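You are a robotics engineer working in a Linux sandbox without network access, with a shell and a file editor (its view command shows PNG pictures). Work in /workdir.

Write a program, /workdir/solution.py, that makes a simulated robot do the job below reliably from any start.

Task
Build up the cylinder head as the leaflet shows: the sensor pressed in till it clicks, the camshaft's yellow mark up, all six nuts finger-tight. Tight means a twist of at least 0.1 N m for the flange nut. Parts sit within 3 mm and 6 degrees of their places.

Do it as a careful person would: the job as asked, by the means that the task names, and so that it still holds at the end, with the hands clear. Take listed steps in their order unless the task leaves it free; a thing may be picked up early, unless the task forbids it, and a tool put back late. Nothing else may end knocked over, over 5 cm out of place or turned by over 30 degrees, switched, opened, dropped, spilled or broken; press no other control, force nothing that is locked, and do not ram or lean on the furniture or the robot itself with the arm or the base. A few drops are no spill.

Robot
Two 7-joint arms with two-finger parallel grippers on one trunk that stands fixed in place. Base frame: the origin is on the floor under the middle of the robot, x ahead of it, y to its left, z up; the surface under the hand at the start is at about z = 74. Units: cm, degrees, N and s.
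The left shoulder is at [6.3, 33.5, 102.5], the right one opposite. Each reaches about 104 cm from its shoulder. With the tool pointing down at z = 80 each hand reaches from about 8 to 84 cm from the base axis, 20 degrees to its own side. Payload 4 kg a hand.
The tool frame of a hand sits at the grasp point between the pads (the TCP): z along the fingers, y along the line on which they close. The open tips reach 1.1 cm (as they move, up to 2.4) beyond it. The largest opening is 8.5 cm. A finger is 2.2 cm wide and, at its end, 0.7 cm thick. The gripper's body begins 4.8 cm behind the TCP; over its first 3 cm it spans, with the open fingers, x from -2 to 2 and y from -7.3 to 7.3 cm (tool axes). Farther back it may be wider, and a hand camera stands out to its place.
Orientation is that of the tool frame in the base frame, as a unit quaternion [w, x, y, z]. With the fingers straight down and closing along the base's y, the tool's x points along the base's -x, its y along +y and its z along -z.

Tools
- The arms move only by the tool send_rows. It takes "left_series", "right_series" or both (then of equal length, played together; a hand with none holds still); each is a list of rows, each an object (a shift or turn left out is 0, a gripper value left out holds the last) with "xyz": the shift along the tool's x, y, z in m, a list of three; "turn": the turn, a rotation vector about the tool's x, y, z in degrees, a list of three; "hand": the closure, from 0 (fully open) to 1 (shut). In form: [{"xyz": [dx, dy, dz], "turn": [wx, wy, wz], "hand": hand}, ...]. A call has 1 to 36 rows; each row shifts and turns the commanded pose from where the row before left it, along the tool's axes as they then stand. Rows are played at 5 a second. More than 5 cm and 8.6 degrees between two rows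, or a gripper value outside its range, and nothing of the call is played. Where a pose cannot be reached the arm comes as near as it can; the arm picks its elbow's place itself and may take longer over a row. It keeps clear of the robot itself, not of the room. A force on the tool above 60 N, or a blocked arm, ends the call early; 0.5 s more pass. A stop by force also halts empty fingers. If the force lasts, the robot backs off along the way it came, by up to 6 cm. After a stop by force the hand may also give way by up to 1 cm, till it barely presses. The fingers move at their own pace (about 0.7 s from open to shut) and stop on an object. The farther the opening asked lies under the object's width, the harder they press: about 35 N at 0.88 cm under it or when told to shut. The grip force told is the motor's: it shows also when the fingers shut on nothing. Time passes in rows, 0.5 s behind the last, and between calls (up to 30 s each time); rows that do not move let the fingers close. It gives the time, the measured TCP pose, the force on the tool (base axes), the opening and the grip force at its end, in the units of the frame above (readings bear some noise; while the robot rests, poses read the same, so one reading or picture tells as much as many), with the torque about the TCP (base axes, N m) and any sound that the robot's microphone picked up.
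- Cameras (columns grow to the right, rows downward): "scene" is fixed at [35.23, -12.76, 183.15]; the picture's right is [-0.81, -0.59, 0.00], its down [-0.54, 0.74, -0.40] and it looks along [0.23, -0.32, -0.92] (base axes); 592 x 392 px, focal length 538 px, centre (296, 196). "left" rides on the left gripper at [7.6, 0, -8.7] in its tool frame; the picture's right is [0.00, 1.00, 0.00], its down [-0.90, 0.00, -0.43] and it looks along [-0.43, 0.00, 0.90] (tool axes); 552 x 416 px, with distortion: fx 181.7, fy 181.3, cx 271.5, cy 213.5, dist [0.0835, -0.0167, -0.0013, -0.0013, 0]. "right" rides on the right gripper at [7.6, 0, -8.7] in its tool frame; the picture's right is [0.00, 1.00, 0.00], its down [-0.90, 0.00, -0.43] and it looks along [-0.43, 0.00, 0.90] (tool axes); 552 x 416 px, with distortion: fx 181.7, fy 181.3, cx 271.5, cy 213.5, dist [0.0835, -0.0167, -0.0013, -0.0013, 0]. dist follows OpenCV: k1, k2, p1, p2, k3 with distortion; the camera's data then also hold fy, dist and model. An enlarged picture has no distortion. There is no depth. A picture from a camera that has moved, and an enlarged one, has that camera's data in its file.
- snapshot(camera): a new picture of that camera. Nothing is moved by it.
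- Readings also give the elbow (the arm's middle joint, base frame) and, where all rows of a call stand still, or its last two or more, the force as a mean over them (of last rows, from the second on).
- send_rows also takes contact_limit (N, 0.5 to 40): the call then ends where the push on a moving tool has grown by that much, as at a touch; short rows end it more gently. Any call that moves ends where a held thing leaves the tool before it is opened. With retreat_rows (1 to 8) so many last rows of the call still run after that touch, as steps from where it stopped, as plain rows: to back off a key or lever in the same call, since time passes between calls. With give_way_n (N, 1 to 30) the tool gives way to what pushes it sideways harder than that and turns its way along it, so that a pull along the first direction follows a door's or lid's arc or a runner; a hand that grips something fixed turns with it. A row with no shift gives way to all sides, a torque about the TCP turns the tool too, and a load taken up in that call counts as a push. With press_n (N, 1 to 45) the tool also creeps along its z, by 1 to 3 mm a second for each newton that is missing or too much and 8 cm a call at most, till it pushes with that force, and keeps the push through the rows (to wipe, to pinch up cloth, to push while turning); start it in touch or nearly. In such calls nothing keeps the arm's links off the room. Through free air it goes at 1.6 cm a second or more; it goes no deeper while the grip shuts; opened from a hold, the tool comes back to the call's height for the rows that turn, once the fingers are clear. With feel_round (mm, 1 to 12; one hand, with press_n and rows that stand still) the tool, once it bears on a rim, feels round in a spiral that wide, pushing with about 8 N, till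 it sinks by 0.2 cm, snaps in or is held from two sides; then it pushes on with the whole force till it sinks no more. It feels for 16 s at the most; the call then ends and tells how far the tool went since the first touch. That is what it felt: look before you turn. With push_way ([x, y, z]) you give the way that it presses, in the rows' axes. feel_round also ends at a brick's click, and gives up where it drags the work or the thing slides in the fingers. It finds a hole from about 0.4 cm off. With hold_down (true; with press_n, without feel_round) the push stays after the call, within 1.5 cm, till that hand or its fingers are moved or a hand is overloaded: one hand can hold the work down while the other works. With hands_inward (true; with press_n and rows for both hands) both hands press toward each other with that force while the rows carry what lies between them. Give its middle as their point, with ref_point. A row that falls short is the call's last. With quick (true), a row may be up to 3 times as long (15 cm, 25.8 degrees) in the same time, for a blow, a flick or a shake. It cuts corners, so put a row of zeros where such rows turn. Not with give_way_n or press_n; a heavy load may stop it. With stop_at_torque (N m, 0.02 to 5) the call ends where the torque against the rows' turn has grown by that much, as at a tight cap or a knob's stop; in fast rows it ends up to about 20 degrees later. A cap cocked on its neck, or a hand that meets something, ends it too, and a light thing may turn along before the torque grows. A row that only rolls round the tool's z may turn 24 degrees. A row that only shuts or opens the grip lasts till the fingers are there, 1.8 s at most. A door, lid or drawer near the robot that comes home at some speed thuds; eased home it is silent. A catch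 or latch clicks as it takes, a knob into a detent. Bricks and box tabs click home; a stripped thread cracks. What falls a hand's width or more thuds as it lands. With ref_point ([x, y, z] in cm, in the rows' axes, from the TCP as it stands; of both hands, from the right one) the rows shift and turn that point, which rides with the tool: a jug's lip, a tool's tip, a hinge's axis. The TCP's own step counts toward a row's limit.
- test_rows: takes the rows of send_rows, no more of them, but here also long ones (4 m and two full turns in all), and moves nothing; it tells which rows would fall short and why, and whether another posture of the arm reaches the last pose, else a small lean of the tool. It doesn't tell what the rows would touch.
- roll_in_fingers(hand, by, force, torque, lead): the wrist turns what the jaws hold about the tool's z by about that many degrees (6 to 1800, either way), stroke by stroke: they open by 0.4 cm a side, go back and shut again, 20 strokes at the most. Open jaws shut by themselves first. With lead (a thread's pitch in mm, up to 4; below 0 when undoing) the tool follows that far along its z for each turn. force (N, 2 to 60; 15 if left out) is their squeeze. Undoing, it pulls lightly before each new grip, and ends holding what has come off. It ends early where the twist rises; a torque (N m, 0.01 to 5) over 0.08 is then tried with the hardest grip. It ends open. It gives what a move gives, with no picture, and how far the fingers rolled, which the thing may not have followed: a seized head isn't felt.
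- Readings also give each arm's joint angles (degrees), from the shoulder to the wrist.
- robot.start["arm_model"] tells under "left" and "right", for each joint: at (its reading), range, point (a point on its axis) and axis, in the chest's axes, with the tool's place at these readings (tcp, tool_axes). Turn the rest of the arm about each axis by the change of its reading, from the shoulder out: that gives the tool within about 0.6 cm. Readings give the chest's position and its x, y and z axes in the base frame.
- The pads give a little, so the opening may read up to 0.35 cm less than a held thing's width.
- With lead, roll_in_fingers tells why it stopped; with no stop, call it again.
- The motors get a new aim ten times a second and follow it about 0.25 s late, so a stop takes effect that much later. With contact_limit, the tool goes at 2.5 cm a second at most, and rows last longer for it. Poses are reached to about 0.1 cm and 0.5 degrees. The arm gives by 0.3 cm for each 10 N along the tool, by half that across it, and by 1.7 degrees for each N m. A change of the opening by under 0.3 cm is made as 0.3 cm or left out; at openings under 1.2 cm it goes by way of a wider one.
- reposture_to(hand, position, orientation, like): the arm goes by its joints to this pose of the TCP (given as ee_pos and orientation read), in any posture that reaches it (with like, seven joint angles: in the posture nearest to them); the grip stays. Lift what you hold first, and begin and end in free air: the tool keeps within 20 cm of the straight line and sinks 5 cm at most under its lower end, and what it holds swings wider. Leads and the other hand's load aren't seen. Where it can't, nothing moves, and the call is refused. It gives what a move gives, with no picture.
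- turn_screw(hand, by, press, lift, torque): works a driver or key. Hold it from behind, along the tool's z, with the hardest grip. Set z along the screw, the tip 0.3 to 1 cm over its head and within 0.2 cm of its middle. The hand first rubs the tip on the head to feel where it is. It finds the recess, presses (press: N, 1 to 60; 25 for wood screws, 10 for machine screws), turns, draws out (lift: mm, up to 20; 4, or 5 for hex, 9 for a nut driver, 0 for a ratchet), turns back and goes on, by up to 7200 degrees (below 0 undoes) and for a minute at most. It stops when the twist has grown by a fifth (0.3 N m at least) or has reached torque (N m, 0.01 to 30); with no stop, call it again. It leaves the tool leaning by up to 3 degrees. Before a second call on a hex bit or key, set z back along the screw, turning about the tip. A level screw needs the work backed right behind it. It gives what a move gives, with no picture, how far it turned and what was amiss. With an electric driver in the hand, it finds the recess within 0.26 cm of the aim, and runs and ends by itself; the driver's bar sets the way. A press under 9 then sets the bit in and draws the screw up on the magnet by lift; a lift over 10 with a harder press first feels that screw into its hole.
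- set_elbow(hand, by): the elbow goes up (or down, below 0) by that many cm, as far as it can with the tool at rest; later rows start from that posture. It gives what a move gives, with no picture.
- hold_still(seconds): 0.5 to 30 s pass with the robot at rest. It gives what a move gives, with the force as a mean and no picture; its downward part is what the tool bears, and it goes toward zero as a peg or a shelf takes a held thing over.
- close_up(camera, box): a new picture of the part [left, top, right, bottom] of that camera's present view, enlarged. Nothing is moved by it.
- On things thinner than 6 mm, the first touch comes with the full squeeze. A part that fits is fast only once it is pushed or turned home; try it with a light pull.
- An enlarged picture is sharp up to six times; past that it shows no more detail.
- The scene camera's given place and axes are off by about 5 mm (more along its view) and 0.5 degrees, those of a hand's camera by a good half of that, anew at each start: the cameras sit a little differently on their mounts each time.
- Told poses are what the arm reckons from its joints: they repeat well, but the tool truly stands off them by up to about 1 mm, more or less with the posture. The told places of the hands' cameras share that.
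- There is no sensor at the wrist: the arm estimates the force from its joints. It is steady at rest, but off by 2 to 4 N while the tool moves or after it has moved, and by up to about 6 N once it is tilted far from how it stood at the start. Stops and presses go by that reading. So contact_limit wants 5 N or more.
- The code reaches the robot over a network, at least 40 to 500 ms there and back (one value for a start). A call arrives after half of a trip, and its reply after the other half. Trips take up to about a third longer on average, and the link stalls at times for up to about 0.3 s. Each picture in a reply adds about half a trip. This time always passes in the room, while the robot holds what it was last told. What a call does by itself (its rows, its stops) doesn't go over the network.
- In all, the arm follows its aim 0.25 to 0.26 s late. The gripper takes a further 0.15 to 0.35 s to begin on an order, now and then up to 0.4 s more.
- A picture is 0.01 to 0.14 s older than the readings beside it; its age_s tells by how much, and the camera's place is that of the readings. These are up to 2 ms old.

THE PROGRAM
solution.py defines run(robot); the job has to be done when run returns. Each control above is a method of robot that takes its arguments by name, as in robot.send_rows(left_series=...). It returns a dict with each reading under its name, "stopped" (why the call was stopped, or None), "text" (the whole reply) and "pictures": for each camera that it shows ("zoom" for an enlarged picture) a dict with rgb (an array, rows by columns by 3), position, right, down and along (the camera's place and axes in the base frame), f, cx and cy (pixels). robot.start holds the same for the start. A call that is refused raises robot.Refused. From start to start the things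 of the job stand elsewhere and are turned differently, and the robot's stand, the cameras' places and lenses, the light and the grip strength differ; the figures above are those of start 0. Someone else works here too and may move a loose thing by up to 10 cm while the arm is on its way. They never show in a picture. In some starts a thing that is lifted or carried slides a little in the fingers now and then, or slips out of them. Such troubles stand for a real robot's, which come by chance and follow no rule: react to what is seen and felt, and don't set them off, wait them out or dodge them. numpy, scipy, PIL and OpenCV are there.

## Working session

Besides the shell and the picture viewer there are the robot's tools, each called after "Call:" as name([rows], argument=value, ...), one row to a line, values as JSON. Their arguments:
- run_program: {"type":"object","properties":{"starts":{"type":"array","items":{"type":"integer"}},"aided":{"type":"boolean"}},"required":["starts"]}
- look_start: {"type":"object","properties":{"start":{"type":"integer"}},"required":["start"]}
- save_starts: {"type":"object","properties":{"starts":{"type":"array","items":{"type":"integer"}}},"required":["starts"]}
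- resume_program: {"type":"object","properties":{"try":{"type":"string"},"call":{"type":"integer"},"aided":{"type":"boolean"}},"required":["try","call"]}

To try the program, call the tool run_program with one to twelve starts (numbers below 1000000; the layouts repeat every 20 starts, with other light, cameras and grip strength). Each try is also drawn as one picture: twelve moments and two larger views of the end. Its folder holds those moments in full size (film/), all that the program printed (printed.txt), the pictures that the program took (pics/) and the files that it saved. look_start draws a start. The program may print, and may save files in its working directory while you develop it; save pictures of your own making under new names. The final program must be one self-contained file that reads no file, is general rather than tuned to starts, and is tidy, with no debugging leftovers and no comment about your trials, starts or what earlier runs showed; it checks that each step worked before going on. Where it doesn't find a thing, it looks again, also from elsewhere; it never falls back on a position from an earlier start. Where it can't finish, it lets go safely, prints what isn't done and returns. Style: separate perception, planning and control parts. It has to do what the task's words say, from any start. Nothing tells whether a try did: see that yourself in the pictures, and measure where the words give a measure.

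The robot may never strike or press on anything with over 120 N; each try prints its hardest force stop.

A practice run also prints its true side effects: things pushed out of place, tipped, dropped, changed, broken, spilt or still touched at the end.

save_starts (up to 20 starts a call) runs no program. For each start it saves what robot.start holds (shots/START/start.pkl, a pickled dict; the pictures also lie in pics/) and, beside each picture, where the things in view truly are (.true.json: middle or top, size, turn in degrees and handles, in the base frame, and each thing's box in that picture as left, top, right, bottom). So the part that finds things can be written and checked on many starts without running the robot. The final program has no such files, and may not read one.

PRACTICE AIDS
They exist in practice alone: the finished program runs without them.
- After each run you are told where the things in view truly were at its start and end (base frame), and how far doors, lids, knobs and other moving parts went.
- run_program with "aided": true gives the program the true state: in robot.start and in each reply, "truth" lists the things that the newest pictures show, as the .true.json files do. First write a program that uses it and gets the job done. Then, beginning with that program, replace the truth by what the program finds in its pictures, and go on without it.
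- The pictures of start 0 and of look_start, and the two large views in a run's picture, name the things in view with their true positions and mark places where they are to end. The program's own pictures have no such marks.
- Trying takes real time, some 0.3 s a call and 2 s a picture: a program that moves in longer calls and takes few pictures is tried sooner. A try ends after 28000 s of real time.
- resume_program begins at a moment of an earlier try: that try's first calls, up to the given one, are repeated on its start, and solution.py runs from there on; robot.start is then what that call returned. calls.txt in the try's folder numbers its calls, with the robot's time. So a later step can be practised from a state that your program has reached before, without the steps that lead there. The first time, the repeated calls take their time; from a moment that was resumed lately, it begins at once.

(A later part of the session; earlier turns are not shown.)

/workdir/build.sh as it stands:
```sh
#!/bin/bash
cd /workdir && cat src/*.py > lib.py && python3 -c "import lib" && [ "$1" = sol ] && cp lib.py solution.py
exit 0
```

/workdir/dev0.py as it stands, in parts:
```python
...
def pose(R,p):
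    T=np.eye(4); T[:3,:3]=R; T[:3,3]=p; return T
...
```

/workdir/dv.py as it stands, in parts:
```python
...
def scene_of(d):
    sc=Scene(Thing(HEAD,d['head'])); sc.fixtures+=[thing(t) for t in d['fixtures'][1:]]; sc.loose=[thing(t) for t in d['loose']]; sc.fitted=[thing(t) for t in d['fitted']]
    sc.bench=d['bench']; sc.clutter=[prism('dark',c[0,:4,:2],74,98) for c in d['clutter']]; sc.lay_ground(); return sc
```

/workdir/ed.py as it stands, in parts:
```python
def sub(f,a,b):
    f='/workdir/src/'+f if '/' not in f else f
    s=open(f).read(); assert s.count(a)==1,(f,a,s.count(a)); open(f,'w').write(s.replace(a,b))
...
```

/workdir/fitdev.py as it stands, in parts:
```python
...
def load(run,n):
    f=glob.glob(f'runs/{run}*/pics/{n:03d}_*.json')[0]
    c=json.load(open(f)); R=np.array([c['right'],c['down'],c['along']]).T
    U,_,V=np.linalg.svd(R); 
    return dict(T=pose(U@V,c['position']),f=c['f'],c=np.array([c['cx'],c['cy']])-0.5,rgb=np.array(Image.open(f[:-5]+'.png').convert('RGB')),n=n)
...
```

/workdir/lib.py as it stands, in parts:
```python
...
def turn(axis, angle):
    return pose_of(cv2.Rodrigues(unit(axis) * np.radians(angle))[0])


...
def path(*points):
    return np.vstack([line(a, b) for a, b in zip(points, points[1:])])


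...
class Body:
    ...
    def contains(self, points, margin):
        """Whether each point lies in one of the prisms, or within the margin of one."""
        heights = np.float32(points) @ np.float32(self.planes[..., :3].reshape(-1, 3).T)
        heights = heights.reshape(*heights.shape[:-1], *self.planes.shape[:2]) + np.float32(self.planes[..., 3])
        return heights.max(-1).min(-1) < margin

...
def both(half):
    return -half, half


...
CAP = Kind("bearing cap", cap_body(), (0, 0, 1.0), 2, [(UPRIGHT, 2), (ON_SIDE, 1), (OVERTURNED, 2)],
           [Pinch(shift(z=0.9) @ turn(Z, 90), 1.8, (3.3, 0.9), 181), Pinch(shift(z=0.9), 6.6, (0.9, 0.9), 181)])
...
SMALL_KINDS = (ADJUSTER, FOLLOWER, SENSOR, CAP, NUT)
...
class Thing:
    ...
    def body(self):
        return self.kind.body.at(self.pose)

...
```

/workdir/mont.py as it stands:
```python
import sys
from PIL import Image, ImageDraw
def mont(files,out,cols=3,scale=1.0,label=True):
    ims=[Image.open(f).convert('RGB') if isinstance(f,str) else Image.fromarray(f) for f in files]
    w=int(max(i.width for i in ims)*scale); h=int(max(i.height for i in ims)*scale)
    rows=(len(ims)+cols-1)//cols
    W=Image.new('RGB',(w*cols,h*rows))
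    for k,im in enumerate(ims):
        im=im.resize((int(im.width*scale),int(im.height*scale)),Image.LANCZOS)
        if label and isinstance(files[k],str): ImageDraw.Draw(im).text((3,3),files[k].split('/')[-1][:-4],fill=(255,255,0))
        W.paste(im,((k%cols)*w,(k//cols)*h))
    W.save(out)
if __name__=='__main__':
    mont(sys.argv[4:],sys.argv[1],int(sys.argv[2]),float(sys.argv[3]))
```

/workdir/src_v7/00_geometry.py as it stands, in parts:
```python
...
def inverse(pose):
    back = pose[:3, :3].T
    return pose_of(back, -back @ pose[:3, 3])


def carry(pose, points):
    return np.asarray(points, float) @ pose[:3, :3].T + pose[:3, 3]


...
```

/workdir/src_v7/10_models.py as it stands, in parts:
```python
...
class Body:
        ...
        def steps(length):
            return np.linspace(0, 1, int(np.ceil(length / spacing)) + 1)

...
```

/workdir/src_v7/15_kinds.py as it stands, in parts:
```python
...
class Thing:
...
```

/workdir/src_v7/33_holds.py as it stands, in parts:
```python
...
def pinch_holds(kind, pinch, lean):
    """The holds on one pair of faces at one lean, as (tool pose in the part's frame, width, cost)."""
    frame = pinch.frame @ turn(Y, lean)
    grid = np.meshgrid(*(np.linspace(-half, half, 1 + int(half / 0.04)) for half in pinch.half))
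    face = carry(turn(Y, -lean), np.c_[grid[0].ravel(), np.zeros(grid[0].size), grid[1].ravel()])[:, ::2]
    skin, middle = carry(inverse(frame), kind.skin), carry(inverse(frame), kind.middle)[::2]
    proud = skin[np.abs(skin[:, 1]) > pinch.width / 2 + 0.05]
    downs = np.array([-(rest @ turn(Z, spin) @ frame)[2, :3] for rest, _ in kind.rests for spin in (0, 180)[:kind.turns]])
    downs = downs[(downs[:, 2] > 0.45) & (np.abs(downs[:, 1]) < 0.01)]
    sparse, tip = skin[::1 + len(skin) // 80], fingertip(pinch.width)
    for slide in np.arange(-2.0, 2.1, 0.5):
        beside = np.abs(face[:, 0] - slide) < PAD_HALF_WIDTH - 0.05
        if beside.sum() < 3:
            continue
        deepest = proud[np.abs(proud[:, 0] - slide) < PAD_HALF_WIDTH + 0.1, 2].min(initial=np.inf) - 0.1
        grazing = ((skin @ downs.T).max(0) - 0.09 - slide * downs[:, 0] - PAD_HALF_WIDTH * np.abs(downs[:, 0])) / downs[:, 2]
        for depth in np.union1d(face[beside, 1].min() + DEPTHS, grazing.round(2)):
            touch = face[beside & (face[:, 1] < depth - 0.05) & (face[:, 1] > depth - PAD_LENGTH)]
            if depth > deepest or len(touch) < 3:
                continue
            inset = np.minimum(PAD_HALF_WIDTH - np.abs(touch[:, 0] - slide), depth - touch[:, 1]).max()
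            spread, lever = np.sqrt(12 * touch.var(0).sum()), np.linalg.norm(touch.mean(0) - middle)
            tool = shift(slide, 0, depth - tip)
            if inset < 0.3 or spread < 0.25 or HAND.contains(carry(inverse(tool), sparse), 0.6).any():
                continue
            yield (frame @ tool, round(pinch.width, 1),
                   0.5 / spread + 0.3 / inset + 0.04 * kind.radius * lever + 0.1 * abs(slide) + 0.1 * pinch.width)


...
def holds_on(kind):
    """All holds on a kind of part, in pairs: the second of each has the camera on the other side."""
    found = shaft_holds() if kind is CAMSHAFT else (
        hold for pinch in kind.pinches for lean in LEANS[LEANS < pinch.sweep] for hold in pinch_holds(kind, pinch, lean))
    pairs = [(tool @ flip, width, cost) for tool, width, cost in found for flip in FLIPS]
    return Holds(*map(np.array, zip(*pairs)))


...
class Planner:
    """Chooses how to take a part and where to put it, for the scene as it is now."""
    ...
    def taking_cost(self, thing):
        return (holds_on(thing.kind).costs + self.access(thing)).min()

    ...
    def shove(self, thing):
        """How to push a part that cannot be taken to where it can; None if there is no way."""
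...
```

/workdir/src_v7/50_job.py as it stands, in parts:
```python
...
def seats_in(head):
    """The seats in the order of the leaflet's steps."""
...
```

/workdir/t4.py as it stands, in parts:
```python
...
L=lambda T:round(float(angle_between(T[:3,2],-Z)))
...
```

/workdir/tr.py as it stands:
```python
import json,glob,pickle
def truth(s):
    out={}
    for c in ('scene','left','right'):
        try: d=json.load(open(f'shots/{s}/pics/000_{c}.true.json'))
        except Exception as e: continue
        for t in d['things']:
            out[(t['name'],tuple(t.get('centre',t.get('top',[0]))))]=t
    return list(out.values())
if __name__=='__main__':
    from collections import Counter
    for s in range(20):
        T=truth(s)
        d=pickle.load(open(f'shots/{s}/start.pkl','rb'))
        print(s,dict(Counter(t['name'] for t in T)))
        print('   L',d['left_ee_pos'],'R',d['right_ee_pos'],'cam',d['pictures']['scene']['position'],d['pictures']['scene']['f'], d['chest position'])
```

```bash
cd /workdir
for d in runs/029*; do echo == $d; cat $d/printed.txt | head -3; grep -E "TROUBLE|SLID|SURVEY|SHOVE|HAUL|hauled|shoved|searched|END|INHEAD|PUT.*stop|lower False|Traceback" $d/log.txt | cut -c1-210 | head -24; done
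```

```text
== runs/029_start100
[  27   30.1] SURVEY [54.87, -45.58, 74.0] -135.03 {'head': 1, 'leaflet': 1, 'tray': 1, 'block': 1, 'rest': 1, 'camshaft': 1, 'cap': 3, 'follower': 4, 'adjuster': 4, 'sensor': 1, 'nut': 6} clutter [] cal [True,
[ 152  243.7] TROUBLE grasp the fingers did not close on the roller follower
[ 157  253.6]   searched 1 lacks [] ['follower[-44.55, 3.46, 0.65] up[-0.0, -0.0, 1.0] s0.82']
[ 170  279.7] TROUBLE grasp the fingers did not close on the roller follower
[ 176  289.4]   searched 1 lacks [] ['follower[-44.88, 3.66, 0.65] up[0.0, 0.0, 1.0] s0.81']
[ 196  327.9]   PUT follower stop [0.5, 14.77, 0.0]
[ 232  395.1]   PUT sensor stop [-10.17, 14.14, 0.94]
[ 483 1823.7] END real 1901 cpu 71
== runs/029_start104
[  34   60.1] SURVEY [65.95, 16.42, 74.0] -90.07 {'head': 1, 'leaflet': 1, 'rest': 1, 'tray': 1, 'block': 1, 'sensor': 1, 'nut': 6, 'adjuster': 4, 'cap': 5, 'follower': 4, 'camshaft': 1} clutter [] cal [True, T
[ 166  308.7]   PUT follower stop [-54.61, -9.44, 0.7]
[ 182  342.5]   PUT follower stop [-44.89, -4.75, 0.0]
[ 220  413.9]   PUT sensor stop [-54.07, -10.1, 0.94]
[ 259  492.9] HAUL r camshaft[14.2, -2.26, 2.76] up[-0.05, -0.01, 1.0] s0.76 cost 4.55 at [14.04, -10.17, 4.87] lean 3 -> [15.21, 0.26, 2.64]
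[ 269  516.6]   hauled camshaft[15.36, -2.27, 3.15] up[-0.05, -0.01, 1.0] s0.76 F [-0.3, -3.1, -0.6]
[ 286  565.5]   PUT camshaft stop [22.81, 0.03, 4.1]
[ 512 2021.6] END real 2051 cpu 111
== runs/029_start107
[  27   40.3] SURVEY [49.12, 44.07, 74.0] -45.11 {'head': 1, 'leaflet': 1, 'rest': 1, 'tray': 1, 'block': 1, 'camshaft': 1, 'follower': 4, 'adjuster': 4, 'cap': 3, 'nut': 6, 'sensor': 1} clutter [] cal [True, T
[ 159  282.9]   PUT follower stop [-33.27, 21.27, 0.0]
[ 195  351.6]   PUT sensor stop [-34.23, 21.06, 0.94]
[ 376 1173.3] TROUBLE grasp the flange nut is not where it was
[ 382 1180.6]   searched 1 lacks [] ['nut[19.99, 18.19, 0.5] up[-0.0, 0.0, 1.0] s0.90', 'nut[12.77, 15.58, 0.5] up[-0.0, 0.0, 1.0] s0.86']
[ 458 1820.3] END real 1894 cpu 64
== runs/029_start111
[  42   74.5] SURVEY [65.91, 1.55, 74.0] -89.94 {'head': 1, 'leaflet': 1, 'tray': 1, 'block': 1, 'rest': 1, 'camshaft': 1, 'adjuster': 4, 'sensor': 1, 'nut': 6, 'follower': 4, 'cap': 3} clutter [] cal [True, Tr
[ 181  366.5]   PUT follower stop [-44.45, -0.09, 0.0]
[ 207  414.6] TROUBLE grasp the sensor is not where it was
[ 213  423.5]   searched 1 lacks [] []
[ 296  592.0] TROUBLE cross stopped in row 12 (right hand): the held thing left the tool; the commanded pose is now the measured one
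[ 302  600.9]   searched 1 lacks [] ['nut[9.58, 10.96, 0.5] up[0.0, -0.0, 1.0] s0.72', 'cap[17.29, -0.23, 1.33] up[-0.98, -0.1, 0.15] s0.90']
[ 334  676.8]   PUT cap stop [47.67, -8.3, 0.88]
[ 492 1880.9] SHOVE r nut[9.57, 10.9, 0.5] up[-0.0, -0.0, 1.0] s0.76 from [7.45, 10.9, 2.95] lean 20 [5.4, 0.0, 0.0]
[ 498 1905.1]   shoved nut[12.2, 11.0, 0.5] up[-0.0, -0.0, 1.0] s0.76
[ 500 1909.9] SHOVE r nut[11.14, 11.06, 0.5] up[-0.0, 0.0, 1.0] s0.86 from [12.79, 8.86, 2.93] lean 45 [-1.11, 2.68, 0.0]
[ 505 1927.6]   shoved nut[10.18, 13.27, 0.5] up[-0.0, 0.0, 1.0] s0.86
[ 535 2175.8] END real 2132 cpu 78
== runs/029_start118
[  28   48.7] SURVEY [66.0, -3.54, 74.0] -90.0 {'head': 1, 'leaflet': 1, 'tray': 1, 'block': 1, 'rest': 1, 'camshaft': 1, 'follower': 4, 'nut': 6, 'adjuster': 4, 'sensor': 1, 'cap': 3} clutter [] cal [True, Tru
[ 105  205.7] TROUBLE grasp the roller follower is not where it was
[ 111  213.1]   searched 1 lacks [] ['sensor[-41.86, -4.71, 0.94] up[-1.0, 0.0, 0.0] s0.75', 'follower[-47.47, -5.29, 0.65] up[-0.0, 0.0, 1.0] s0.86']
[ 129  247.5] TROUBLE cross stopped in row 6 (left hand): the held thing left the tool; the commanded pose is now the measured one
[ 136  257.0]   searched 1 lacks [] ['follower[-25.8, 7.48, 0.7] up[1.0, 0.0, -0.0] s0.94']
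[ 207  430.3]   PUT follower stop [-50.21, -8.96, 0.7]
[ 223  474.2]   PUT follower stop [46.0, -0.1, 0.0]
[ 261  554.1]   PUT sensor stop [-0.0, -12.0, 1.62]
[ 273  585.7]   inhand SLID s 0.87 [-0.14, 0.0, 0.21, 0.19, 1.77, -0.04] 
[ 300  638.9] HAUL r camshaft[1.77, 16.78, 2.31] up[-0.08, -0.2, 0.98] s0.73 cost 6.47 at [9.89, 16.07, 4.58] lean 20 -> [-0.8, 18.36, 2.1]
[ 308  657.1]   hauled camshaft[1.68, 18.56, 2.69] up[-0.08, -0.2, 0.98] s0.73 F [0.6, 0.3, -1.9]
[ 316  687.0] TROUBLE grasp the fingers did not close on the camshaft
[ 321  695.9]   searched 1 lacks [] ['camshaft[1.78, 18.6, 2.41] up[-0.09, -0.21, 0.97] s0.63']
[ 343  749.9]   PUT camshaft stop [22.8, 0.02, 4.1]
[ 355  776.7]   lower False [-0.03, -0.05, 0.59]
[ 553 2040.5] TROUBLE cross stopped in row 7 (right hand): the held thing left the tool; the commanded pose is now the measured one
[ 559 2048.1]   searched 1 lacks [] ['nut[21.71, -6.31, 1.15] up[0.0, -0.0, 1.0] s0.87']
[ 588 2283.9] END real 2244 cpu 126
== runs/029_start119
[  31   48.0] SURVEY [66.0, -8.33, 74.0] -90.3 {'head': 1, 'leaflet': 1, 'rest': 1, 'tray': 1, 'block': 1, 'camshaft': 1, 'follower': 4, 'nut': 6, 'adjuster': 4, 'sensor': 1, 'cap': 3} clutter [] cal [True, Tru
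[  88  168.3]   searched 1 lacks [] ['follower[-17.18, 1.33, 1.5] up[-0.0, 0.0, 1.0] s0.88', 'adjuster[-13.25, 5.97, 2.4] up[0.0, -0.0, 1.0] s0.82']
[ 178  350.8]   PUT follower stop [32.85, -0.09, 0.0]
[ 360 1026.5] TROUBLE grasp the flange nut is not where it was
[ 366 1033.2]   searched 1 lacks [] ['nut[18.53, -13.22, 0.5] up[-0.0, -0.0, 1.0] s0.90', 'nut[3.4, -13.11, 0.5] up[0.0, -0.0, 1.0] s0.93']
[ 471 1918.6] END real 1960 cpu 56
```

View /workdir/runs/029_start118/film.png

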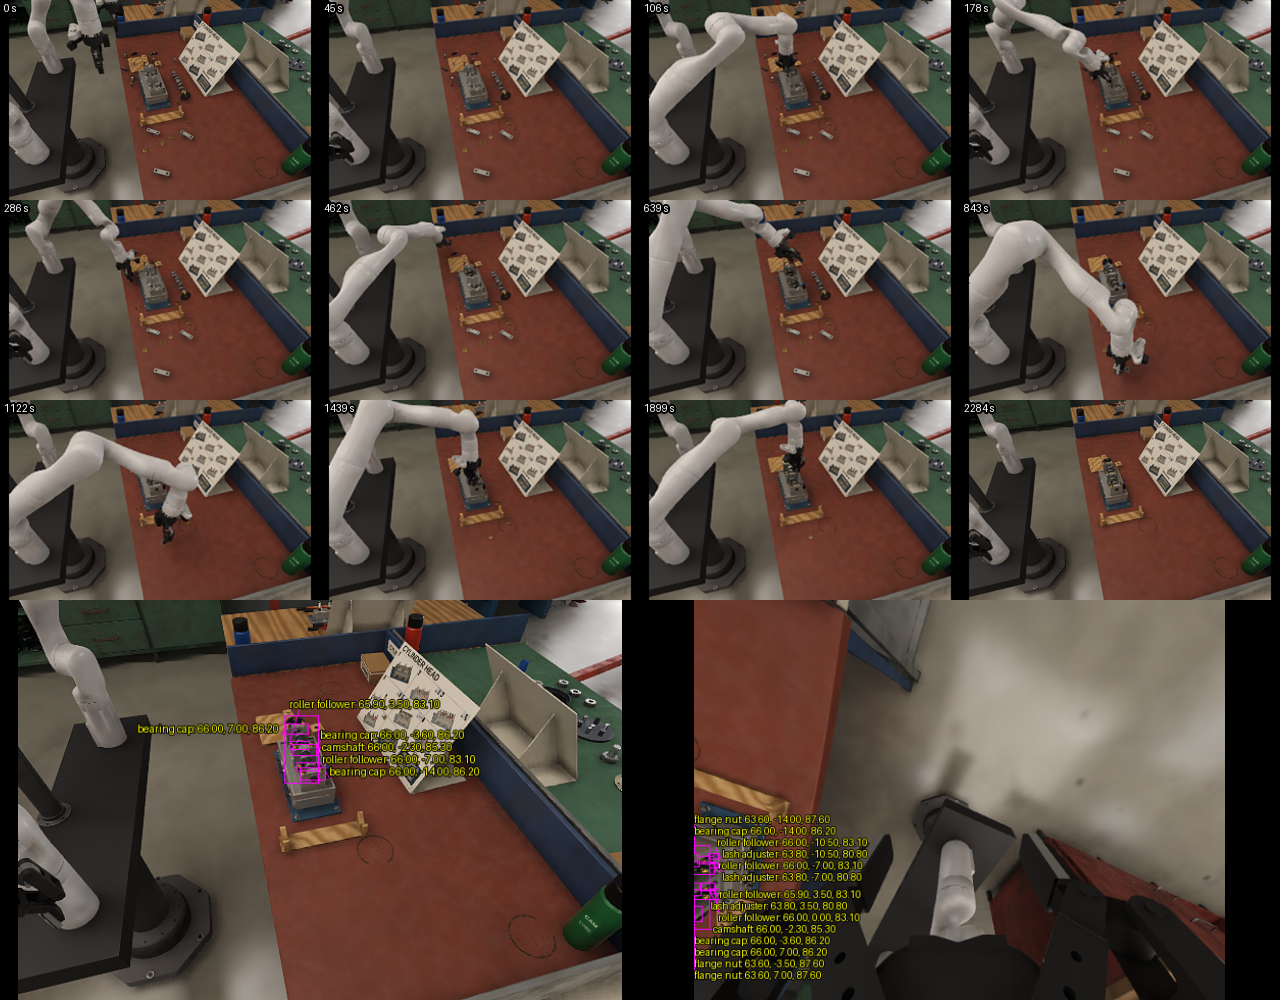

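```bash
cd /workdir; cat seg.sh; ./seg.sh 029_start100 143 196 200 50; echo; ./seg.sh 029_start118 296 365 200 60
```

```text
#!/bin/bash
# seg.sh run from to [cols]
awk -v a=$2 -v b=$3 '{n=substr($0,2,4)+0; if(n>=a&&n<=b)print}' runs/$1/log.txt | cut -c1-${4:-200} | head -${5:-60}
[ 143  227.3]   PUT follower seat [-3.5, 0.0, 8.2]
[ 145  229.6]   head s 0.8 881 [0.02, -0.02, 0.0, -0.02, 0.01, -0.04]
[ 145  229.6]   offset r [-0.02, 0.04, 0.03]
[ 145  229.6]   seated s 0.84 [0.0, 0.03, -0.05, -0.27, 0.05, 0.55]
[ 147  234.0]   looked follower[-44.55, 3.46, 0.65] up[-0.0, -0.0, 1.0] s0.82 => ['follower[-44.55, 3.46, 0.65] up[-0.0, -0.0, 1.0] s0.82']
[ 147  234.0] TAKE r follower[-44.55, 3.46, 0.65] up[-0.0, -0.0, 1.0] s0.82 cost 5.24 w 1.4 lean 30 30 hold [-1.7, -0.0, 4.46] -> [7.0, 0.0, 8.2]
[ 149  239.0]   lying [0.03, -0.07, -0.0, 0.0, -0.0, -0.09] s 0.86 204
[ 152  243.7]    . send_rows r 1  [-40.62, 2.99, 2.93] F [2.5, 0.6, 0.8] w 0.0 stopped in row 1 (right hand): the held thing left the tool; 
[ 152  243.7] TROUBLE grasp the fingers did not close on the roller follower
[ 155  247.4]   backed off [-40.61, 3.05, 6.98] load False
[ 157  253.6]   swept [-40.64, 3.03] 0
[ 157  253.6]   searched 1 lacks [] ['follower[-44.55, 3.46, 0.65] up[-0.0, -0.0, 1.0] s0.82']
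[ 159  256.6]   head s 0.8 908 [0.01, 0.02, 0.0, -0.01, 0.01, 0.02]
[ 159  256.6]   offset r [-0.03, 0.02, 0.03]
[ 159  256.6]   seated s 0.8 [-0.01, 0.01, -0.07, -0.3, 0.16, -0.08]
[ 161  258.5]   head s 0.83 951 [0.01, -0.01, 0.0, -0.01, 0.01, 0.03]
[ 161  258.5]   offset r [-0.04, 0.02, 0.03]
[ 161  258.5]   seated s 0.81 [-0.01, 0.0, -0.05, -0.4, 0.23, 0.5]
[ 163  260.7]   head s 0.84 954 [-0.02, 0.03, -0.01, -0.01, 0.01, 0.07]
[ 163  260.7]   offset r [-0.02, -0.0, 0.04]
[ 163  260.7]   seated s 0.8 [0.01, -0.02, 0.08, -0.25, 0.2, -0.03]
[ 165  268.2]   looked follower[-44.55, 3.46, 0.65] up[-0.0, -0.0, 1.0] s0.31 => ['follower[-44.82, 3.63, 0.65] up[0.0, 0.0, 1.0] s0.86']
[ 165  268.2] TAKE r follower[-44.82, 3.63, 0.65] up[0.0, 0.0, 1.0] s0.86 cost 5.23 w 1.4 lean 30 30 hold [-1.7, -0.0, 4.46] -> [7.0, 0.0, 8.2]
[ 167  274.8]   lying [0.07, -0.01, 0.0, -0.0, 0.0, -0.02] s 0.82 214
[ 170  279.7] TROUBLE grasp the fingers did not close on the roller follower
[ 173  283.4]   backed off [-40.9, 4.08, 7.13] load False
[ 176  289.4]   swept [-40.98, 4.16] 1
[ 176  289.4]   searched 1 lacks [] ['follower[-44.88, 3.66, 0.65] up[0.0, 0.0, 1.0] s0.81']
[ 178  292.9]   head s 0.8 911 [0.01, -0.02, 0.01, -0.01, 0.0, 0.04]
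[ 178  292.9]   offset r [-0.02, 0.02, 0.03]
[ 178  292.9]   seated s 0.78 [-0.01, 0.01, -0.07, -0.27, 0.16, -0.04]
[ 180  294.8]   head s 0.83 945 [-0.0, 0.0, -0.0, -0.01, 0.01, 0.02]
[ 180  294.8]   offset r [-0.02, 0.01, 0.03]
[ 180  294.8]   seated s 0.79 [-0.0, 0.01, -0.05, -0.41, 0.17, 0.47]
[ 182  296.9]   head s 0.83 952 [-0.02, -0.01, 0.0, -0.01, 0.01, 0.07]
[ 182  296.9]   offset r [-0.01, 0.02, 0.03]
[ 182  296.9]   seated s 0.8 [0.01, -0.01, 0.08, -0.17, 0.2, 0.02]
[ 184  304.7]   looked follower[-44.86, 3.66, 0.65] up[0.0, 0.0, 1.0] s0.88 => ['follower[-44.86, 3.66, 0.65] up[0.0, 0.0, 1.0] s0.88']
[ 184  304.7] TAKE r follower[-44.86, 3.66, 0.65] up[0.0, 0.0, 1.0] s0.88 cost 5.85 w 1.4 lean 30 30 hold [1.2, 0.0, 4.04] -> [0.5, 14.77, 0.0]
[ 186  312.2]   lying [0.03, -0.01, 0.0, 0.0, -0.0, -0.12] s 0.89 218
[ 190  318.3]   held w 1.39 F [2.5, 1.6, 2.2] M [-0.5, 0.5, 0.21]
[ 192  322.1]   inhand  s 0.87 [-0.05, -0.01, -0.03, 0.11, 0.11, 0.23] true-fit [-0.03, 0.04, 0.02] tilt 0
[ 194  325.3]   lower True [-0.08, 0.03, 0.02]
[ 196  327.9]   PUT follower stop [0.5, 14.77, 0.0]

[ 296  632.7]   head s 0.78 850 [0.02, -0.0, -0.01, 0.0, 0.0, 0.06]
[ 296  632.7]   offset r [0.04, 0.02, -0.04]
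[ 296  632.7]   seated s 0.69 [-0.02, 0.0, -0.03, 0.03, -0.01, 0.3]
[ 298  635.7]   head s 0.8 685 [0.01, 0.03, 0.0, -0.01, -0.0, 0.06]
[ 298  635.7]   offset r [0.02, -0.01, -0.05]
[ 298  635.7]   seated s 0.74 [-0.02, 0.01, -0.05, -0.21, -0.28, -0.17]
[ 300  638.9]   looked camshaft[1.77, 16.78, 2.31] up[-0.08, -0.2, 0.98] s0.73 => ['camshaft[1.77, 16.78, 2.31] up[-0.08, -0.2, 0.98] s0.73']
[ 300  638.9] HAUL r camshaft[1.77, 16.78, 2.31] up[-0.08, -0.2, 0.98] s0.73 cost 6.47 at [9.89, 16.07, 4.58] lean 20 -> [-0.8, 18.36, 2.1]
[ 302  644.7]   lying [-0.05, -0.05, -0.0, 0.0, -0.02, 0.02] s 0.76 293
[ 308  657.1]   hauled camshaft[1.68, 18.56, 2.69] up[-0.08, -0.2, 0.98] s0.73 F [0.6, 0.3, -1.9]
[ 309  665.1]    . set_elbow r 0 {'hand': 'right', 'by': 25} [9.93, 18.48, 9.22] F [0.9, -2.0, -2.5] w 4.41  {'right hand out of reach, approached as far as the arm can': 'row 1'}
[ 311  671.0]   looked camshaft[1.86, 18.41, 2.38] up[-0.09, -0.28, 0.96] s0.70 => ['camshaft[1.86, 18.41, 2.38] up[-0.09, -0.28, 0.96] s0.70']
[ 311  671.0] TAKE r camshaft[1.86, 18.41, 2.38] up[-0.09, -0.28, 0.96] s0.70 cost 10.84 w 1.9 lean 39 8 hold [-5.25, -0.0, 1.47] -> [22.8, 0.02, 4.1]
[ 313  681.0]   lying [0.01, -0.02, -0.0, 0.02, 0.03, -0.13] s 0.72 401
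[ 316  687.0] TROUBLE grasp the fingers did not close on the camshaft
[ 319  691.4]   backed off [4.91, 16.73, 7.15] load False
[ 321  695.9]   swept [4.63, 17.94] 0
[ 321  695.9]   searched 1 lacks [] ['camshaft[1.78, 18.6, 2.41] up[-0.09, -0.21, 0.97] s0.63']
[ 323  699.0]   head s 0.82 789 [-0.0, -0.0, -0.01, -0.0, -0.0, -0.04]
[ 323  699.0]   offset r [0.02, -0.01, -0.04]
[ 323  699.0]   seated s 0.79 [0.05, -0.02, -0.04, -0.12, -0.17, -0.05]
[ 325  701.7]   head s 0.8 809 [0.01, -0.0, -0.01, 0.0, -0.0, -0.04]
[ 325  701.7]   offset r [0.01, -0.0, -0.03]
[ 325  701.7]   seated s 0.83 [0.01, -0.01, 0.02, -0.23, -0.11, 0.71]
[ 327  704.6]   head s 0.79 819 [-0.01, -0.0, 0.0, -0.01, -0.0, 0.05]
[ 327  704.6]   offset r [0.02, -0.0, -0.03]
[ 327  704.6]   seated s 0.8 [-0.01, 0.01, -0.06, -0.28, -0.08, 0.3]
[ 329  707.5]   head s 0.8 689 [-0.04, 0.01, 0.0, -0.01, -0.0, 0.05]
[ 329  707.5]   offset r [0.06, -0.02, -0.04]
[ 329  707.5]   seated s 0.71 [-0.01, 0.03, -0.07, -0.02, -0.23, -0.13]
[ 331  718.7]   looked camshaft[1.83, 18.61, 2.25] up[-0.09, -0.2, 0.98] s0.70 => ['camshaft[1.83, 18.61, 2.25] up[-0.09, -0.2, 0.98] s0.70']
[ 331  718.7] TAKE r camshaft[1.83, 18.61, 2.25] up[-0.09, -0.2, 0.98] s0.70 cost 10.85 w 1.9 lean 38 11 hold [-5.25, -0.0, 1.64] -> [22.8, 0.02, 4.1]
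[ 333  728.2]   lying [-0.04, -0.03, 0.0, 0.0, -0.01, 0.04] s 0.79 403
[ 337  736.2]   held w 1.89 F [-1.9, 1.7, -7.4] M [-0.3, -0.47, -0.08]
[ 339  741.7]   inhand  s 0.77 [-0.05, 0.01, -0.01, -0.55, -0.29, -0.06] true-fit [0.02, -0.08, -0.0] tilt 15
[ 341  746.9]   lower True [0.01, 0.06, -0.09]
[ 343  749.9]   PUT camshaft stop [22.8, 0.02, 4.1]
[ 345  753.0]   looked camshaft[22.87, 2.6, 4.07] up[0.0, 0.21, 0.98] s0.68 => ['camshaft[22.88, 2.6, 4.06] up[0.0, 0.21, 0.98] s0.68']
[ 345  753.0] TAKE r camshaft[22.88, 2.6, 4.06] up[0.0, 0.21, 0.98] s0.68 cost 1.79 w 1.9 lean 12 0 hold [-5.25, -0.0, 1.24] -> [0.0, -0.0, 11.3]
[ 347  756.9]   lying [-0.07, 0.03, -0.0, 0.0, 0.02, 0.04] s 0.88 383
[ 351  764.2]   held w 1.89 F [-1.4, 1.8, -9.2] M [-0.26, -0.31, 0.18]
[ 353  770.4]   inhand  s 0.68 [0.03, 0.0, 0.17, -0.11, 3.21, 0.18] true-fit [0.02, 0.04, 0.08] tilt 4
[ 353  770.4]   head s 0.81 360 [0.04, -0.01, 0.02, -0.0, -0.0, 0.14]
[ 353  770.4]   offset r [0.02, -0.01, -0.06]
[ 355  776.7]    . send_rows r 19 {'contact_limit': 6.0} [-5.32, -0.04, 13.2] F [-0.8, -0.6, -8.4] w 1.89 stopped in row 16 (right hand): the force on the tool change 
[ 355  776.7]   lower False [-0.03, -0.05, 0.59]
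[ 358  780.3]   inhand  s 0.71 [-0.01, -0.01, 0.01, -0.03, -0.01, -0.01] true-fit [-0.02, 0.04, 0.07] tilt 2
[ 358  780.3]   head s 0.83 427 [-0.01, -0.0, 0.01, 0.0, 0.0, 0.09]
[ 358  780.3]   offset r [0.04, -0.01, -0.07]
[ 360  788.2]    . send_rows r 19 {'contact_limit': 6.0} [-5.32, 0.01, 12.56] F [-0.5, 0.8, -5.1] w 1.89 stopped in row 19 (right hand): the force on the tool change 
[ 360  788.2]   lower True [-0.0, -0.02, -0.08]
[ 362  791.9]   PUT camshaft seat [-0.0, 0.0, 11.3]
[ 364  794.6]   head s 0.8 1426 [0.03, -0.03, -0.01, 0.0, -0.0, 0.05]
[ 364  794.6]   offset r [0.01, 0.02, -0.06]
[ 364  794.6]   seated s 0.65 [0.06, 0.05, -0.08, -2.8, -0.02, 0.06]
```

```bash
cd /workdir; ./seg.sh 029_start111 488 515 200 30; export OMP_NUM_THREADS=1; python - <<'E'
from dv import *
sc=scene_of(pickle.load(open('runs/029_start104/scene.pkl','rb')))
for t in sc.loose:
    if t.kind is CAP: print(carry(inverse(sc.head.pose),t.middle).round(1),t.pose[2,:3].round(2),round(t.support,2))
print([(t.kind.name,carry(inverse(sc.head.pose),t.middle).round(1)) for t in sc.fixtures])
E
cat c12.py | head -30
```

```text
[ 490 1877.3]   head s 0.73 261 [0.02, 0.0, 0.01, -0.0, -0.0, -0.21]
[ 490 1877.3]   offset l [-0.17, 0.03, 0.09]
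[ 490 1877.3]   seated s 0.81 [-0.0, 0.04, 0.02, 0.81, 0.65, -4.39]
[ 492 1880.9]   looked nut[9.57, 10.9, 0.5] up[-0.0, -0.0, 1.0] s0.76 => ['nut[9.57, 10.9, 0.5] up[-0.0, -0.0, 1.0] s0.76']
[ 492 1880.9] SHOVE r nut[9.57, 10.9, 0.5] up[-0.0, -0.0, 1.0] s0.76 from [7.45, 10.9, 2.95] lean 20 [5.4, 0.0, 0.0]
[ 496 1902.3]    . send_rows r 21 {'contact_limit': 6.0} [10.44, 10.99, 3.04] F [0.0, 0.7, 0.6] w 0.0 stopped in row 13 (right hand): the force on the tool change 
[ 498 1905.1]   shoved nut[12.2, 11.0, 0.5] up[-0.0, -0.0, 1.0] s0.76
[ 500 1909.9]   looked nut[12.2, 11.0, 0.5] up[-0.0, -0.0, 1.0] s0.05 => ['nut[11.14, 11.06, 0.5] up[-0.0, 0.0, 1.0] s0.86', 'nut[12.2, 11.0, 0.5] up[-0.0, -0.0, 1.0] s0.05']
[ 500 1909.9] SHOVE r nut[11.14, 11.06, 0.5] up[-0.0, 0.0, 1.0] s0.86 from [12.79, 8.86, 2.93] lean 45 [-1.11, 2.68, 0.0]
[ 505 1927.6]   shoved nut[10.18, 13.27, 0.5] up[-0.0, 0.0, 1.0] s0.86
[ 506 1930.3]    . set_elbow r 0 {'hand': 'right', 'by': 25} [11.79, 11.17, 6.88] F [0.9, 2.0, 0.3] w 0.0  {'right hand out of reach, approached as far as the arm can': 'row 1'}
[ 508 1933.4]   looked nut[10.18, 13.27, 0.5] up[-0.0, 0.0, 1.0] s0.36 => ['nut[10.22, 12.9, 0.5] up[-0.0, 0.0, 1.0] s0.85']
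[ 508 1933.4] TAKE r nut[10.22, 12.9, 0.5] up[-0.0, 0.0, 1.0] s0.85 cost 2.09 w 1.3 lean 15 15 hold [0.33, 0.0, 3.27] -> [-10.5, -2.4, 13.8]
[ 510 1938.5]   lying [-0.0, -0.01, -0.0, 0.0, -0.0, 0.91] s 0.85 145
[ 514 1945.8]   held w 1.27 F [-1.9, 0.7, 0.0] M [-0.01, -0.27, -0.26]
[29.1  3.4  1. ] [-0.  0.  1.] 0.96
[30.6 18.3  1. ] [ 0. -0.  1.] 0.94
[35.8 -1.6  1. ] [-0.  0.  1.] 0.99
[-37.5  33.6   0.9] [-1.  0. -0.] 0.42
[-33.4  26.6   0.9] [-1. -0.  0.] 0.43
[('cylinder head', array([0., 0., 0.])), ('leaflet', array([-4.9, 15. ,  1.1])), ('camshaft rest', array([22.8,  0. ,  0. ])), ('tray', array([-28.5,  -3.6,   0. ])), ('block', array([-24. ,   9.2,   0. ]))]
import re,glob,ast
for f in sorted(glob.glob('runs/02[06]_*/log.txt')):
    kind=None; r=f.split('/')[1][:3]+'/'+f.split('start')[1][:2]
    for l in open(f):
        m=re.search(r'TAKE . (\w+)\[.* w ([\d.]+) lean (\d+) (\d+)',l)
        if m: kind=m.groups()
        m=re.search(r'inhand (SLID)? ?s ([\d.]+) (\[.*?\]) ?(?:true-fit (\[.*?\]) tilt (\d+))?',l)
        if m:
            d=ast.literal_eval(m[3]); t=m[4] and ast.literal_eval(m[4])
            if m[1] or (t and max(abs(t[0]),abs(t[2]))>.17) or float(m[2])<.6: print(r,l[1:5],*kind,m[1] or '-',m[2],[d[i] for i in(0,2,4)],t,m[5])
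        m=re.search(r'lower (\w+) (\[.*\])',l)
        if m and (m[1]=='False' or ast.literal_eval(m[2])[2]>.15): print(r,l[1:5],*kind,'LOWER',m[1],m[2])
        m=re.search(r'lying (\[.*\]) s ([\d.]+)',l)
        if m and (max(map(abs,ast.literal_eval(m[1])[:2]))>.2 or float(m[2])<.6): print(r,l[1:5],*kind,'LYING',ast.literal_eval(m[1])[:2],m[2])
```

```bash
cd /workdir; export OMP_NUM_THREADS=1 OPENBLAS_NUM_THREADS=1; cat > /tmp/p.py <<'E'
import sys; sys.path.insert(0,'/workdir')
from ed import *
sub('33_holds.py','''    face = carry(turn(Y, -lean), np.c_[grid[0].ravel(), np.zeros(grid[0].size), grid[1].ravel()])[:, ::2]
''','''    face = np.c_[grid[0].ravel(), np.zeros(grid[0].size), grid[1].ravel()]
    solid = [kind.body.contains(carry(pinch.frame, face + side * Y), 0.02) for side in both(pinch.width / 2 - 0.1)]
    face = carry(turn(Y, -lean), face[solid[0] & solid[1]])[:, ::2]
''')
E
python -c "
from lib import *
print([len(holds_on(k).costs) for k in SMALL_KINDS])"; python /tmp/p.py; ./build.sh; python -c "
from lib import *
print([len(holds_on(k).costs) for k in SMALL_KINDS])"; tail -8 t4.py; ls scenes | tr '\n' ' '
```

```text
[2032, 9650, 1862, 4546, 1112]
[2032, 9582, 1862, 4564, 1112]
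            if not o:
                print(s,'NONE' if TH else 'missing',seats[0].kind.name,[(carry(inverse(sc.head.pose),x.middle).round(1),x.pose[2,:3].round(1)) for x in TH]); break
            side=o.side; st=not any(o.seat is x for x in seats)
            if o.cost>show: print(s,f'{o.thing.kind.name[-8:]:8}',carry(inverse(sc.head.pose),o.thing.middle).round().astype(int).tolist(),L(o.thing.pose@turn(X,180)),side[0],round(o.cost,1),o.width,L(o.pick),L(o.goal@inverse(o.thing.pose)@o.pick),f'{time.time()-t:.0f}s','stop' if st else '')
            if st: o.thing.pose=o.seat.pose; continue
            sc.loose.remove(o.thing); sc.fitted.append(Thing(o.thing.kind,o.seat.pose)); seats[:]=[x for x in seats if x is not o.seat]
if __name__=='__main__':
    for s in ([0,1,2,6,7,8,9,10,11,12,13,14,15,16,17,18,19][int(sys.argv[1][1:])::2] if sys.argv[1][0]=='h' else map(int,sys.argv[1:])): play(s,*load(s),show=6)
0.pkl 1.pkl 10.pkl 11.pkl 12.pkl 13.pkl 14.pkl 15.pkl 16.pkl 17.pkl 18.pkl 19.pkl 2.pkl 5.pkl 6.pkl 7.pkl 8.pkl 9.pkl n0.pkl n1.pkl n10.pkl n11.pkl n12.pkl n13.pkl n14.pkl n15.pkl n16.pkl n17.pkl n18.pkl n19.pkl n2.pkl n31.pkl n40.pkl n43.pkl n44.pkl n47.pkl n50.pkl n52.pkl n57.pkl n6.pkl n64.pkl n7.pkl n8.pkl n9.pkl 
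```

```bash
cd /workdir; export OMP_NUM_THREADS=1 OPENBLAS_NUM_THREADS=1; (timeout 560 python t4.py h0 > v/o1.txt 2>&1 &  timeout 560 python t4.py h1 > v/o2.txt 2>&1; wait); cat v/o1.txt v/o2.txt | cut -c1-150 | head -70
```

```text
0 sensor   [-12, -11, 1] 90 r 6.5 1.9 8 8 7s stop
2 adjuster [-18, -1, 1] 90 l 7.1 1.2 30 60 1s stop
2 sensor   [-7, -10, 1] 90 l 9.2 5.2 15 8 7s stop
7 missing roller follower []
7 sensor   [-26, -14, 1] 90 l 6.3 1.9 15 15 6s stop
11 missing camshaft []
11 NONE flange nut [(array([ 9.6, 11. ,  0.5]), array([-0.,  0.,  1.]))]
13 follower [-6, -9, 1] 90 l 9.0 5.9 30 60 4s stop
13 sensor   [-22, 17, 1] 90 l 8.9 1.9 15 15 7s stop
13 missing flange nut []
15 NONE roller follower [(array([-2.4, 10.7,  0.7]), array([-0., -0.,  1.]))]
15 sensor   [-16, 14, 1] 90 l 8.1 1.9 15 15 7s stop
17 adjuster [-18, -7, 1] 90 l 9.4 1.2 0 0 7s stop
17 adjuster [11, -12, 1] 90 r 6.2 1.2 45 45 1s 
19 missing lash adjuster []
1 adjuster [-16, -9, 1] 90 r 8.7 1.2 45 45 1s stop
1 sensor   [-19, 10, 1] 90 l 8.7 1.9 7 8 6s stop
6 follower [-18, -2, 1] 90 l 7.6 5.9 30 60 4s stop
6 sensor   [-7, 12, 1] 90 l 8.0 1.9 8 8 6s stop
8 sensor   [-3, 12, 1] 90 r 6.4 1.9 0 0 6s stop
10 sensor   [-15, 11, 1] 90 r 6.2 1.9 0 0 6s stop
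12 follower [-16, -9, 1] 90 r 8.5 5.9 30 60 4s stop
12 sensor   [-16, -1, 2] 90 l 6.3 1.9 49 45 1s 
12 camshaft [-8, 15, 2] 12 l 7.7 1.9 24 19 4s stop
14 sensor   [-45, 6, 1] 90 r 7.6 5.2 23 0 6s stop
16 adjuster [-4, -7, 2] 0 l 7.7 0.9 7 8 1s 
16 sensor   [-12, -14, 1] 90 l 6.6 5.2 22 0 6s stop
18 missing lash adjuster []
18 sensor   [-42, -5, 1] 90 l 6.8 1.9 30 60 1s stop
18 NONE camshaft [(array([ 1.6, 16.8,  2.3]), array([-0.1, -0.2,  1. ]))]
```

```bash
cd /workdir; export OMP_NUM_THREADS=1 OPENBLAS_NUM_THREADS=1; grep -E "TAKE . follower|SHOVE" runs/027_start75/log.txt | cut -c1-200; cat > e6.py <<'E'
from t4 import *
sc,R=load(15); steps=seats_in(sc.head.pose)
sc.fitted=[Thing(s.kind,s.pose) for s in steps[0]+steps[1][:3]]; sc.loose=[t for t in sc.loose if t.kind is not ADJUSTER]
t=min(sc.loose,key=lambda t:np.linalg.norm(carry(inverse(sc.head.pose),t.middle)-[-2.4,10.7,.7])); sc.loose=[x for x in sc.loose if x is t or x.kind is not FOLLOWER]
print((inverse(sc.head.pose)@t.pose).round(2),[(f.kind.name,carry(inverse(sc.head.pose),f.middle).round(1)) for f in sc.fixtures])
P=Planner(sc,R,[]); print(P.taking_cost(t)); t0=time.time(); s=P.shove(t); print(s and (L(s.start),sc.head.pose[:3,:3].T@s.push),time.time()-t0)
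E
python e6.py; cat mc.py
```

```text
[ 124  204.6] TAKE l follower[-24.02, -7.26, 1.5] up[0.0, 0.0, 1.0] s0.83 cost 1.65 w 5.9 lean 0 0 hold [0.5, 0.0, 2.09] -> [-3.5, 0.0, 8.2]
[ 140  233.1] TAKE l follower[-41.34, -10.37, 0.65] up[-0.0, -0.0, 1.0] s0.83 cost 1.83 w 5.9 lean 8 8 hold [-0.05, 0.0, 2.34] -> [-7.0, 0.0, 8.2]
[ 156  259.4] TAKE l follower[0.23, -10.19, 0.65] up[-0.0, -0.0, 1.0] s0.84 cost 2.15 w 5.9 lean 0 0 hold [0.5, 0.0, 2.09] -> [3.5, -0.0, 8.2]
[ 172  373.5] TAKE l follower[-2.35, 10.74, 0.65] up[0.0, 0.0, 1.0] s0.79 cost 6.71 w 5.9 lean 15 15 hold [-1.6, -0.0, 1.89] -> [-33.7, 8.0, 0.1]
[ 186  431.6] TAKE l follower[-33.56, 8.12, 0.65] up[0.0, -0.0, 1.0] s0.79 cost 1.61 w 5.9 lean 8 8 hold [-0.05, -0.0, 2.34] -> [7.0, 0.0, 8.2]
[[-0.32 -0.95 -0.   -2.49]
 [ 0.95 -0.32  0.   10.65]
 [-0.   -0.    1.    0.  ]
 [ 0.    0.    0.    1.  ]] [('cylinder head', array([0., 0., 0.])), ('leaflet', array([-11.3,  25.9,  -0. ])), ('tray', array([-26.7,  -6.6,   0. ])), ('camshaft rest', array([23.2,  1.3, -0. ])), ('block', array([-24. ,   9.2,  -0. ]))]
inf
(30, array([-5.4,  0. ,  0. ])) 3.4386112689971924
"""random placements near fixtures: can the part be taken or shoved? mc.py h0|h1 N"""
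from dv import *
np.set_printoptions(suppress=True,precision=1,linewidth=200)
RUNS=['026_start41','026_start42','020_start43','026_start64','026_start45','020_start46','020_start47','026_start48','026_start49','020_start50','026_start51','020_start52','026_start53','026_start54','026_start55','020_start56','020_start57','026_start78','026_start59','020_start40']
def staged(run,kind):
    sc=scene_of(pickle.load(open(rundir(run)+'/scene.pkl','rb'))); st=pickle.load(open(rundir(run)+'/start.pkl','rb'))
    for seats in seats_in(sc.head.pose):
        k=seats[0].kind
        if k is kind: break
        sc.loose=[t for t in sc.loose if t.kind is not k]; sc.fitted+=[Thing(k,s.pose) for s in seats]
    return sc,{s:Reach(st,s) for s in('left','right')},seats
def case(seed):
    rng=np.random.default_rng(seed); run=RUNS[seed%20]; kind=[ADJUSTER,FOLLOWER,SENSOR,CAP,NUT][rng.choice(5,p=[.22,.25,.23,.13,.17])]
    sc,R,seats=staged(run,kind); own=[t for t in sc.loose if t.kind is kind]
    if not own: return
    old=own[rng.integers(len(own))]; sc.loose.remove(old); rel=sc.ground.raised_by(*(t.body for t in sc.loose))
    for _ in range(200):
        rest=kind.rests[rng.integers(len(kind.rests))][0] if rng.random()<.4 else kind.rests[kind is SENSOR][0]
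        if kind is SENSOR: rest=ON_SIDE
        spot=old.middle*[1,1,0]+74*Z+turn(Z,rng.uniform(0,360))[:3,0]*rng.uniform(4,10)
        pose=kind.laid(rest,rng.uniform(0,360),spot)
        if rel.clearance([pose],kind.skin)[0]>-.05 and sc.inland(spot)>2: break
    else: return
    t=Thing(kind,pose); sc.loose.append(t); return run,sc,R,seats,t
if __name__=='__main__':
    n=bad=sh=0; half=int(sys.argv[1][1:])
    for seed in (range(half,int(sys.argv[2]),2) if len(sys.argv)==3 else list(map(int,sys.argv[2:]))[half::2]):
        c=case(seed)
        if not c: continue
        run,sc,R,seats,t=c; n+=1; P=Planner(sc,R,[]); cost=P.taking_cost(t)
        if cost>8:
            t0=time.time(); s=P.shove(t); sh+=1
            if s is None or len(sys.argv)>3:
                bad+=np.isinf(cost) and s is None; print(seed,run[-2:],t.kind.name[-8:],carry(inverse(sc.head.pose),t.middle),'up',t.pose[2,:3],'yaw',round(heading((inverse(sc.head.pose)@t.pose)[:3,[2,1][int(abs(t.pose[2,2])>.5 or t.kind in (FOLLOWER,CAP))]])),'cost',round(cost,1),'far',round(min(np.linalg.norm((t.middle-r.shoulder)[:2]) for r in R.values())),s and sc.head.pose[:3,:3].T@s.push,round(time.time()-t0))
    print('n',n,'shove',sh,'bad',bad)
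```

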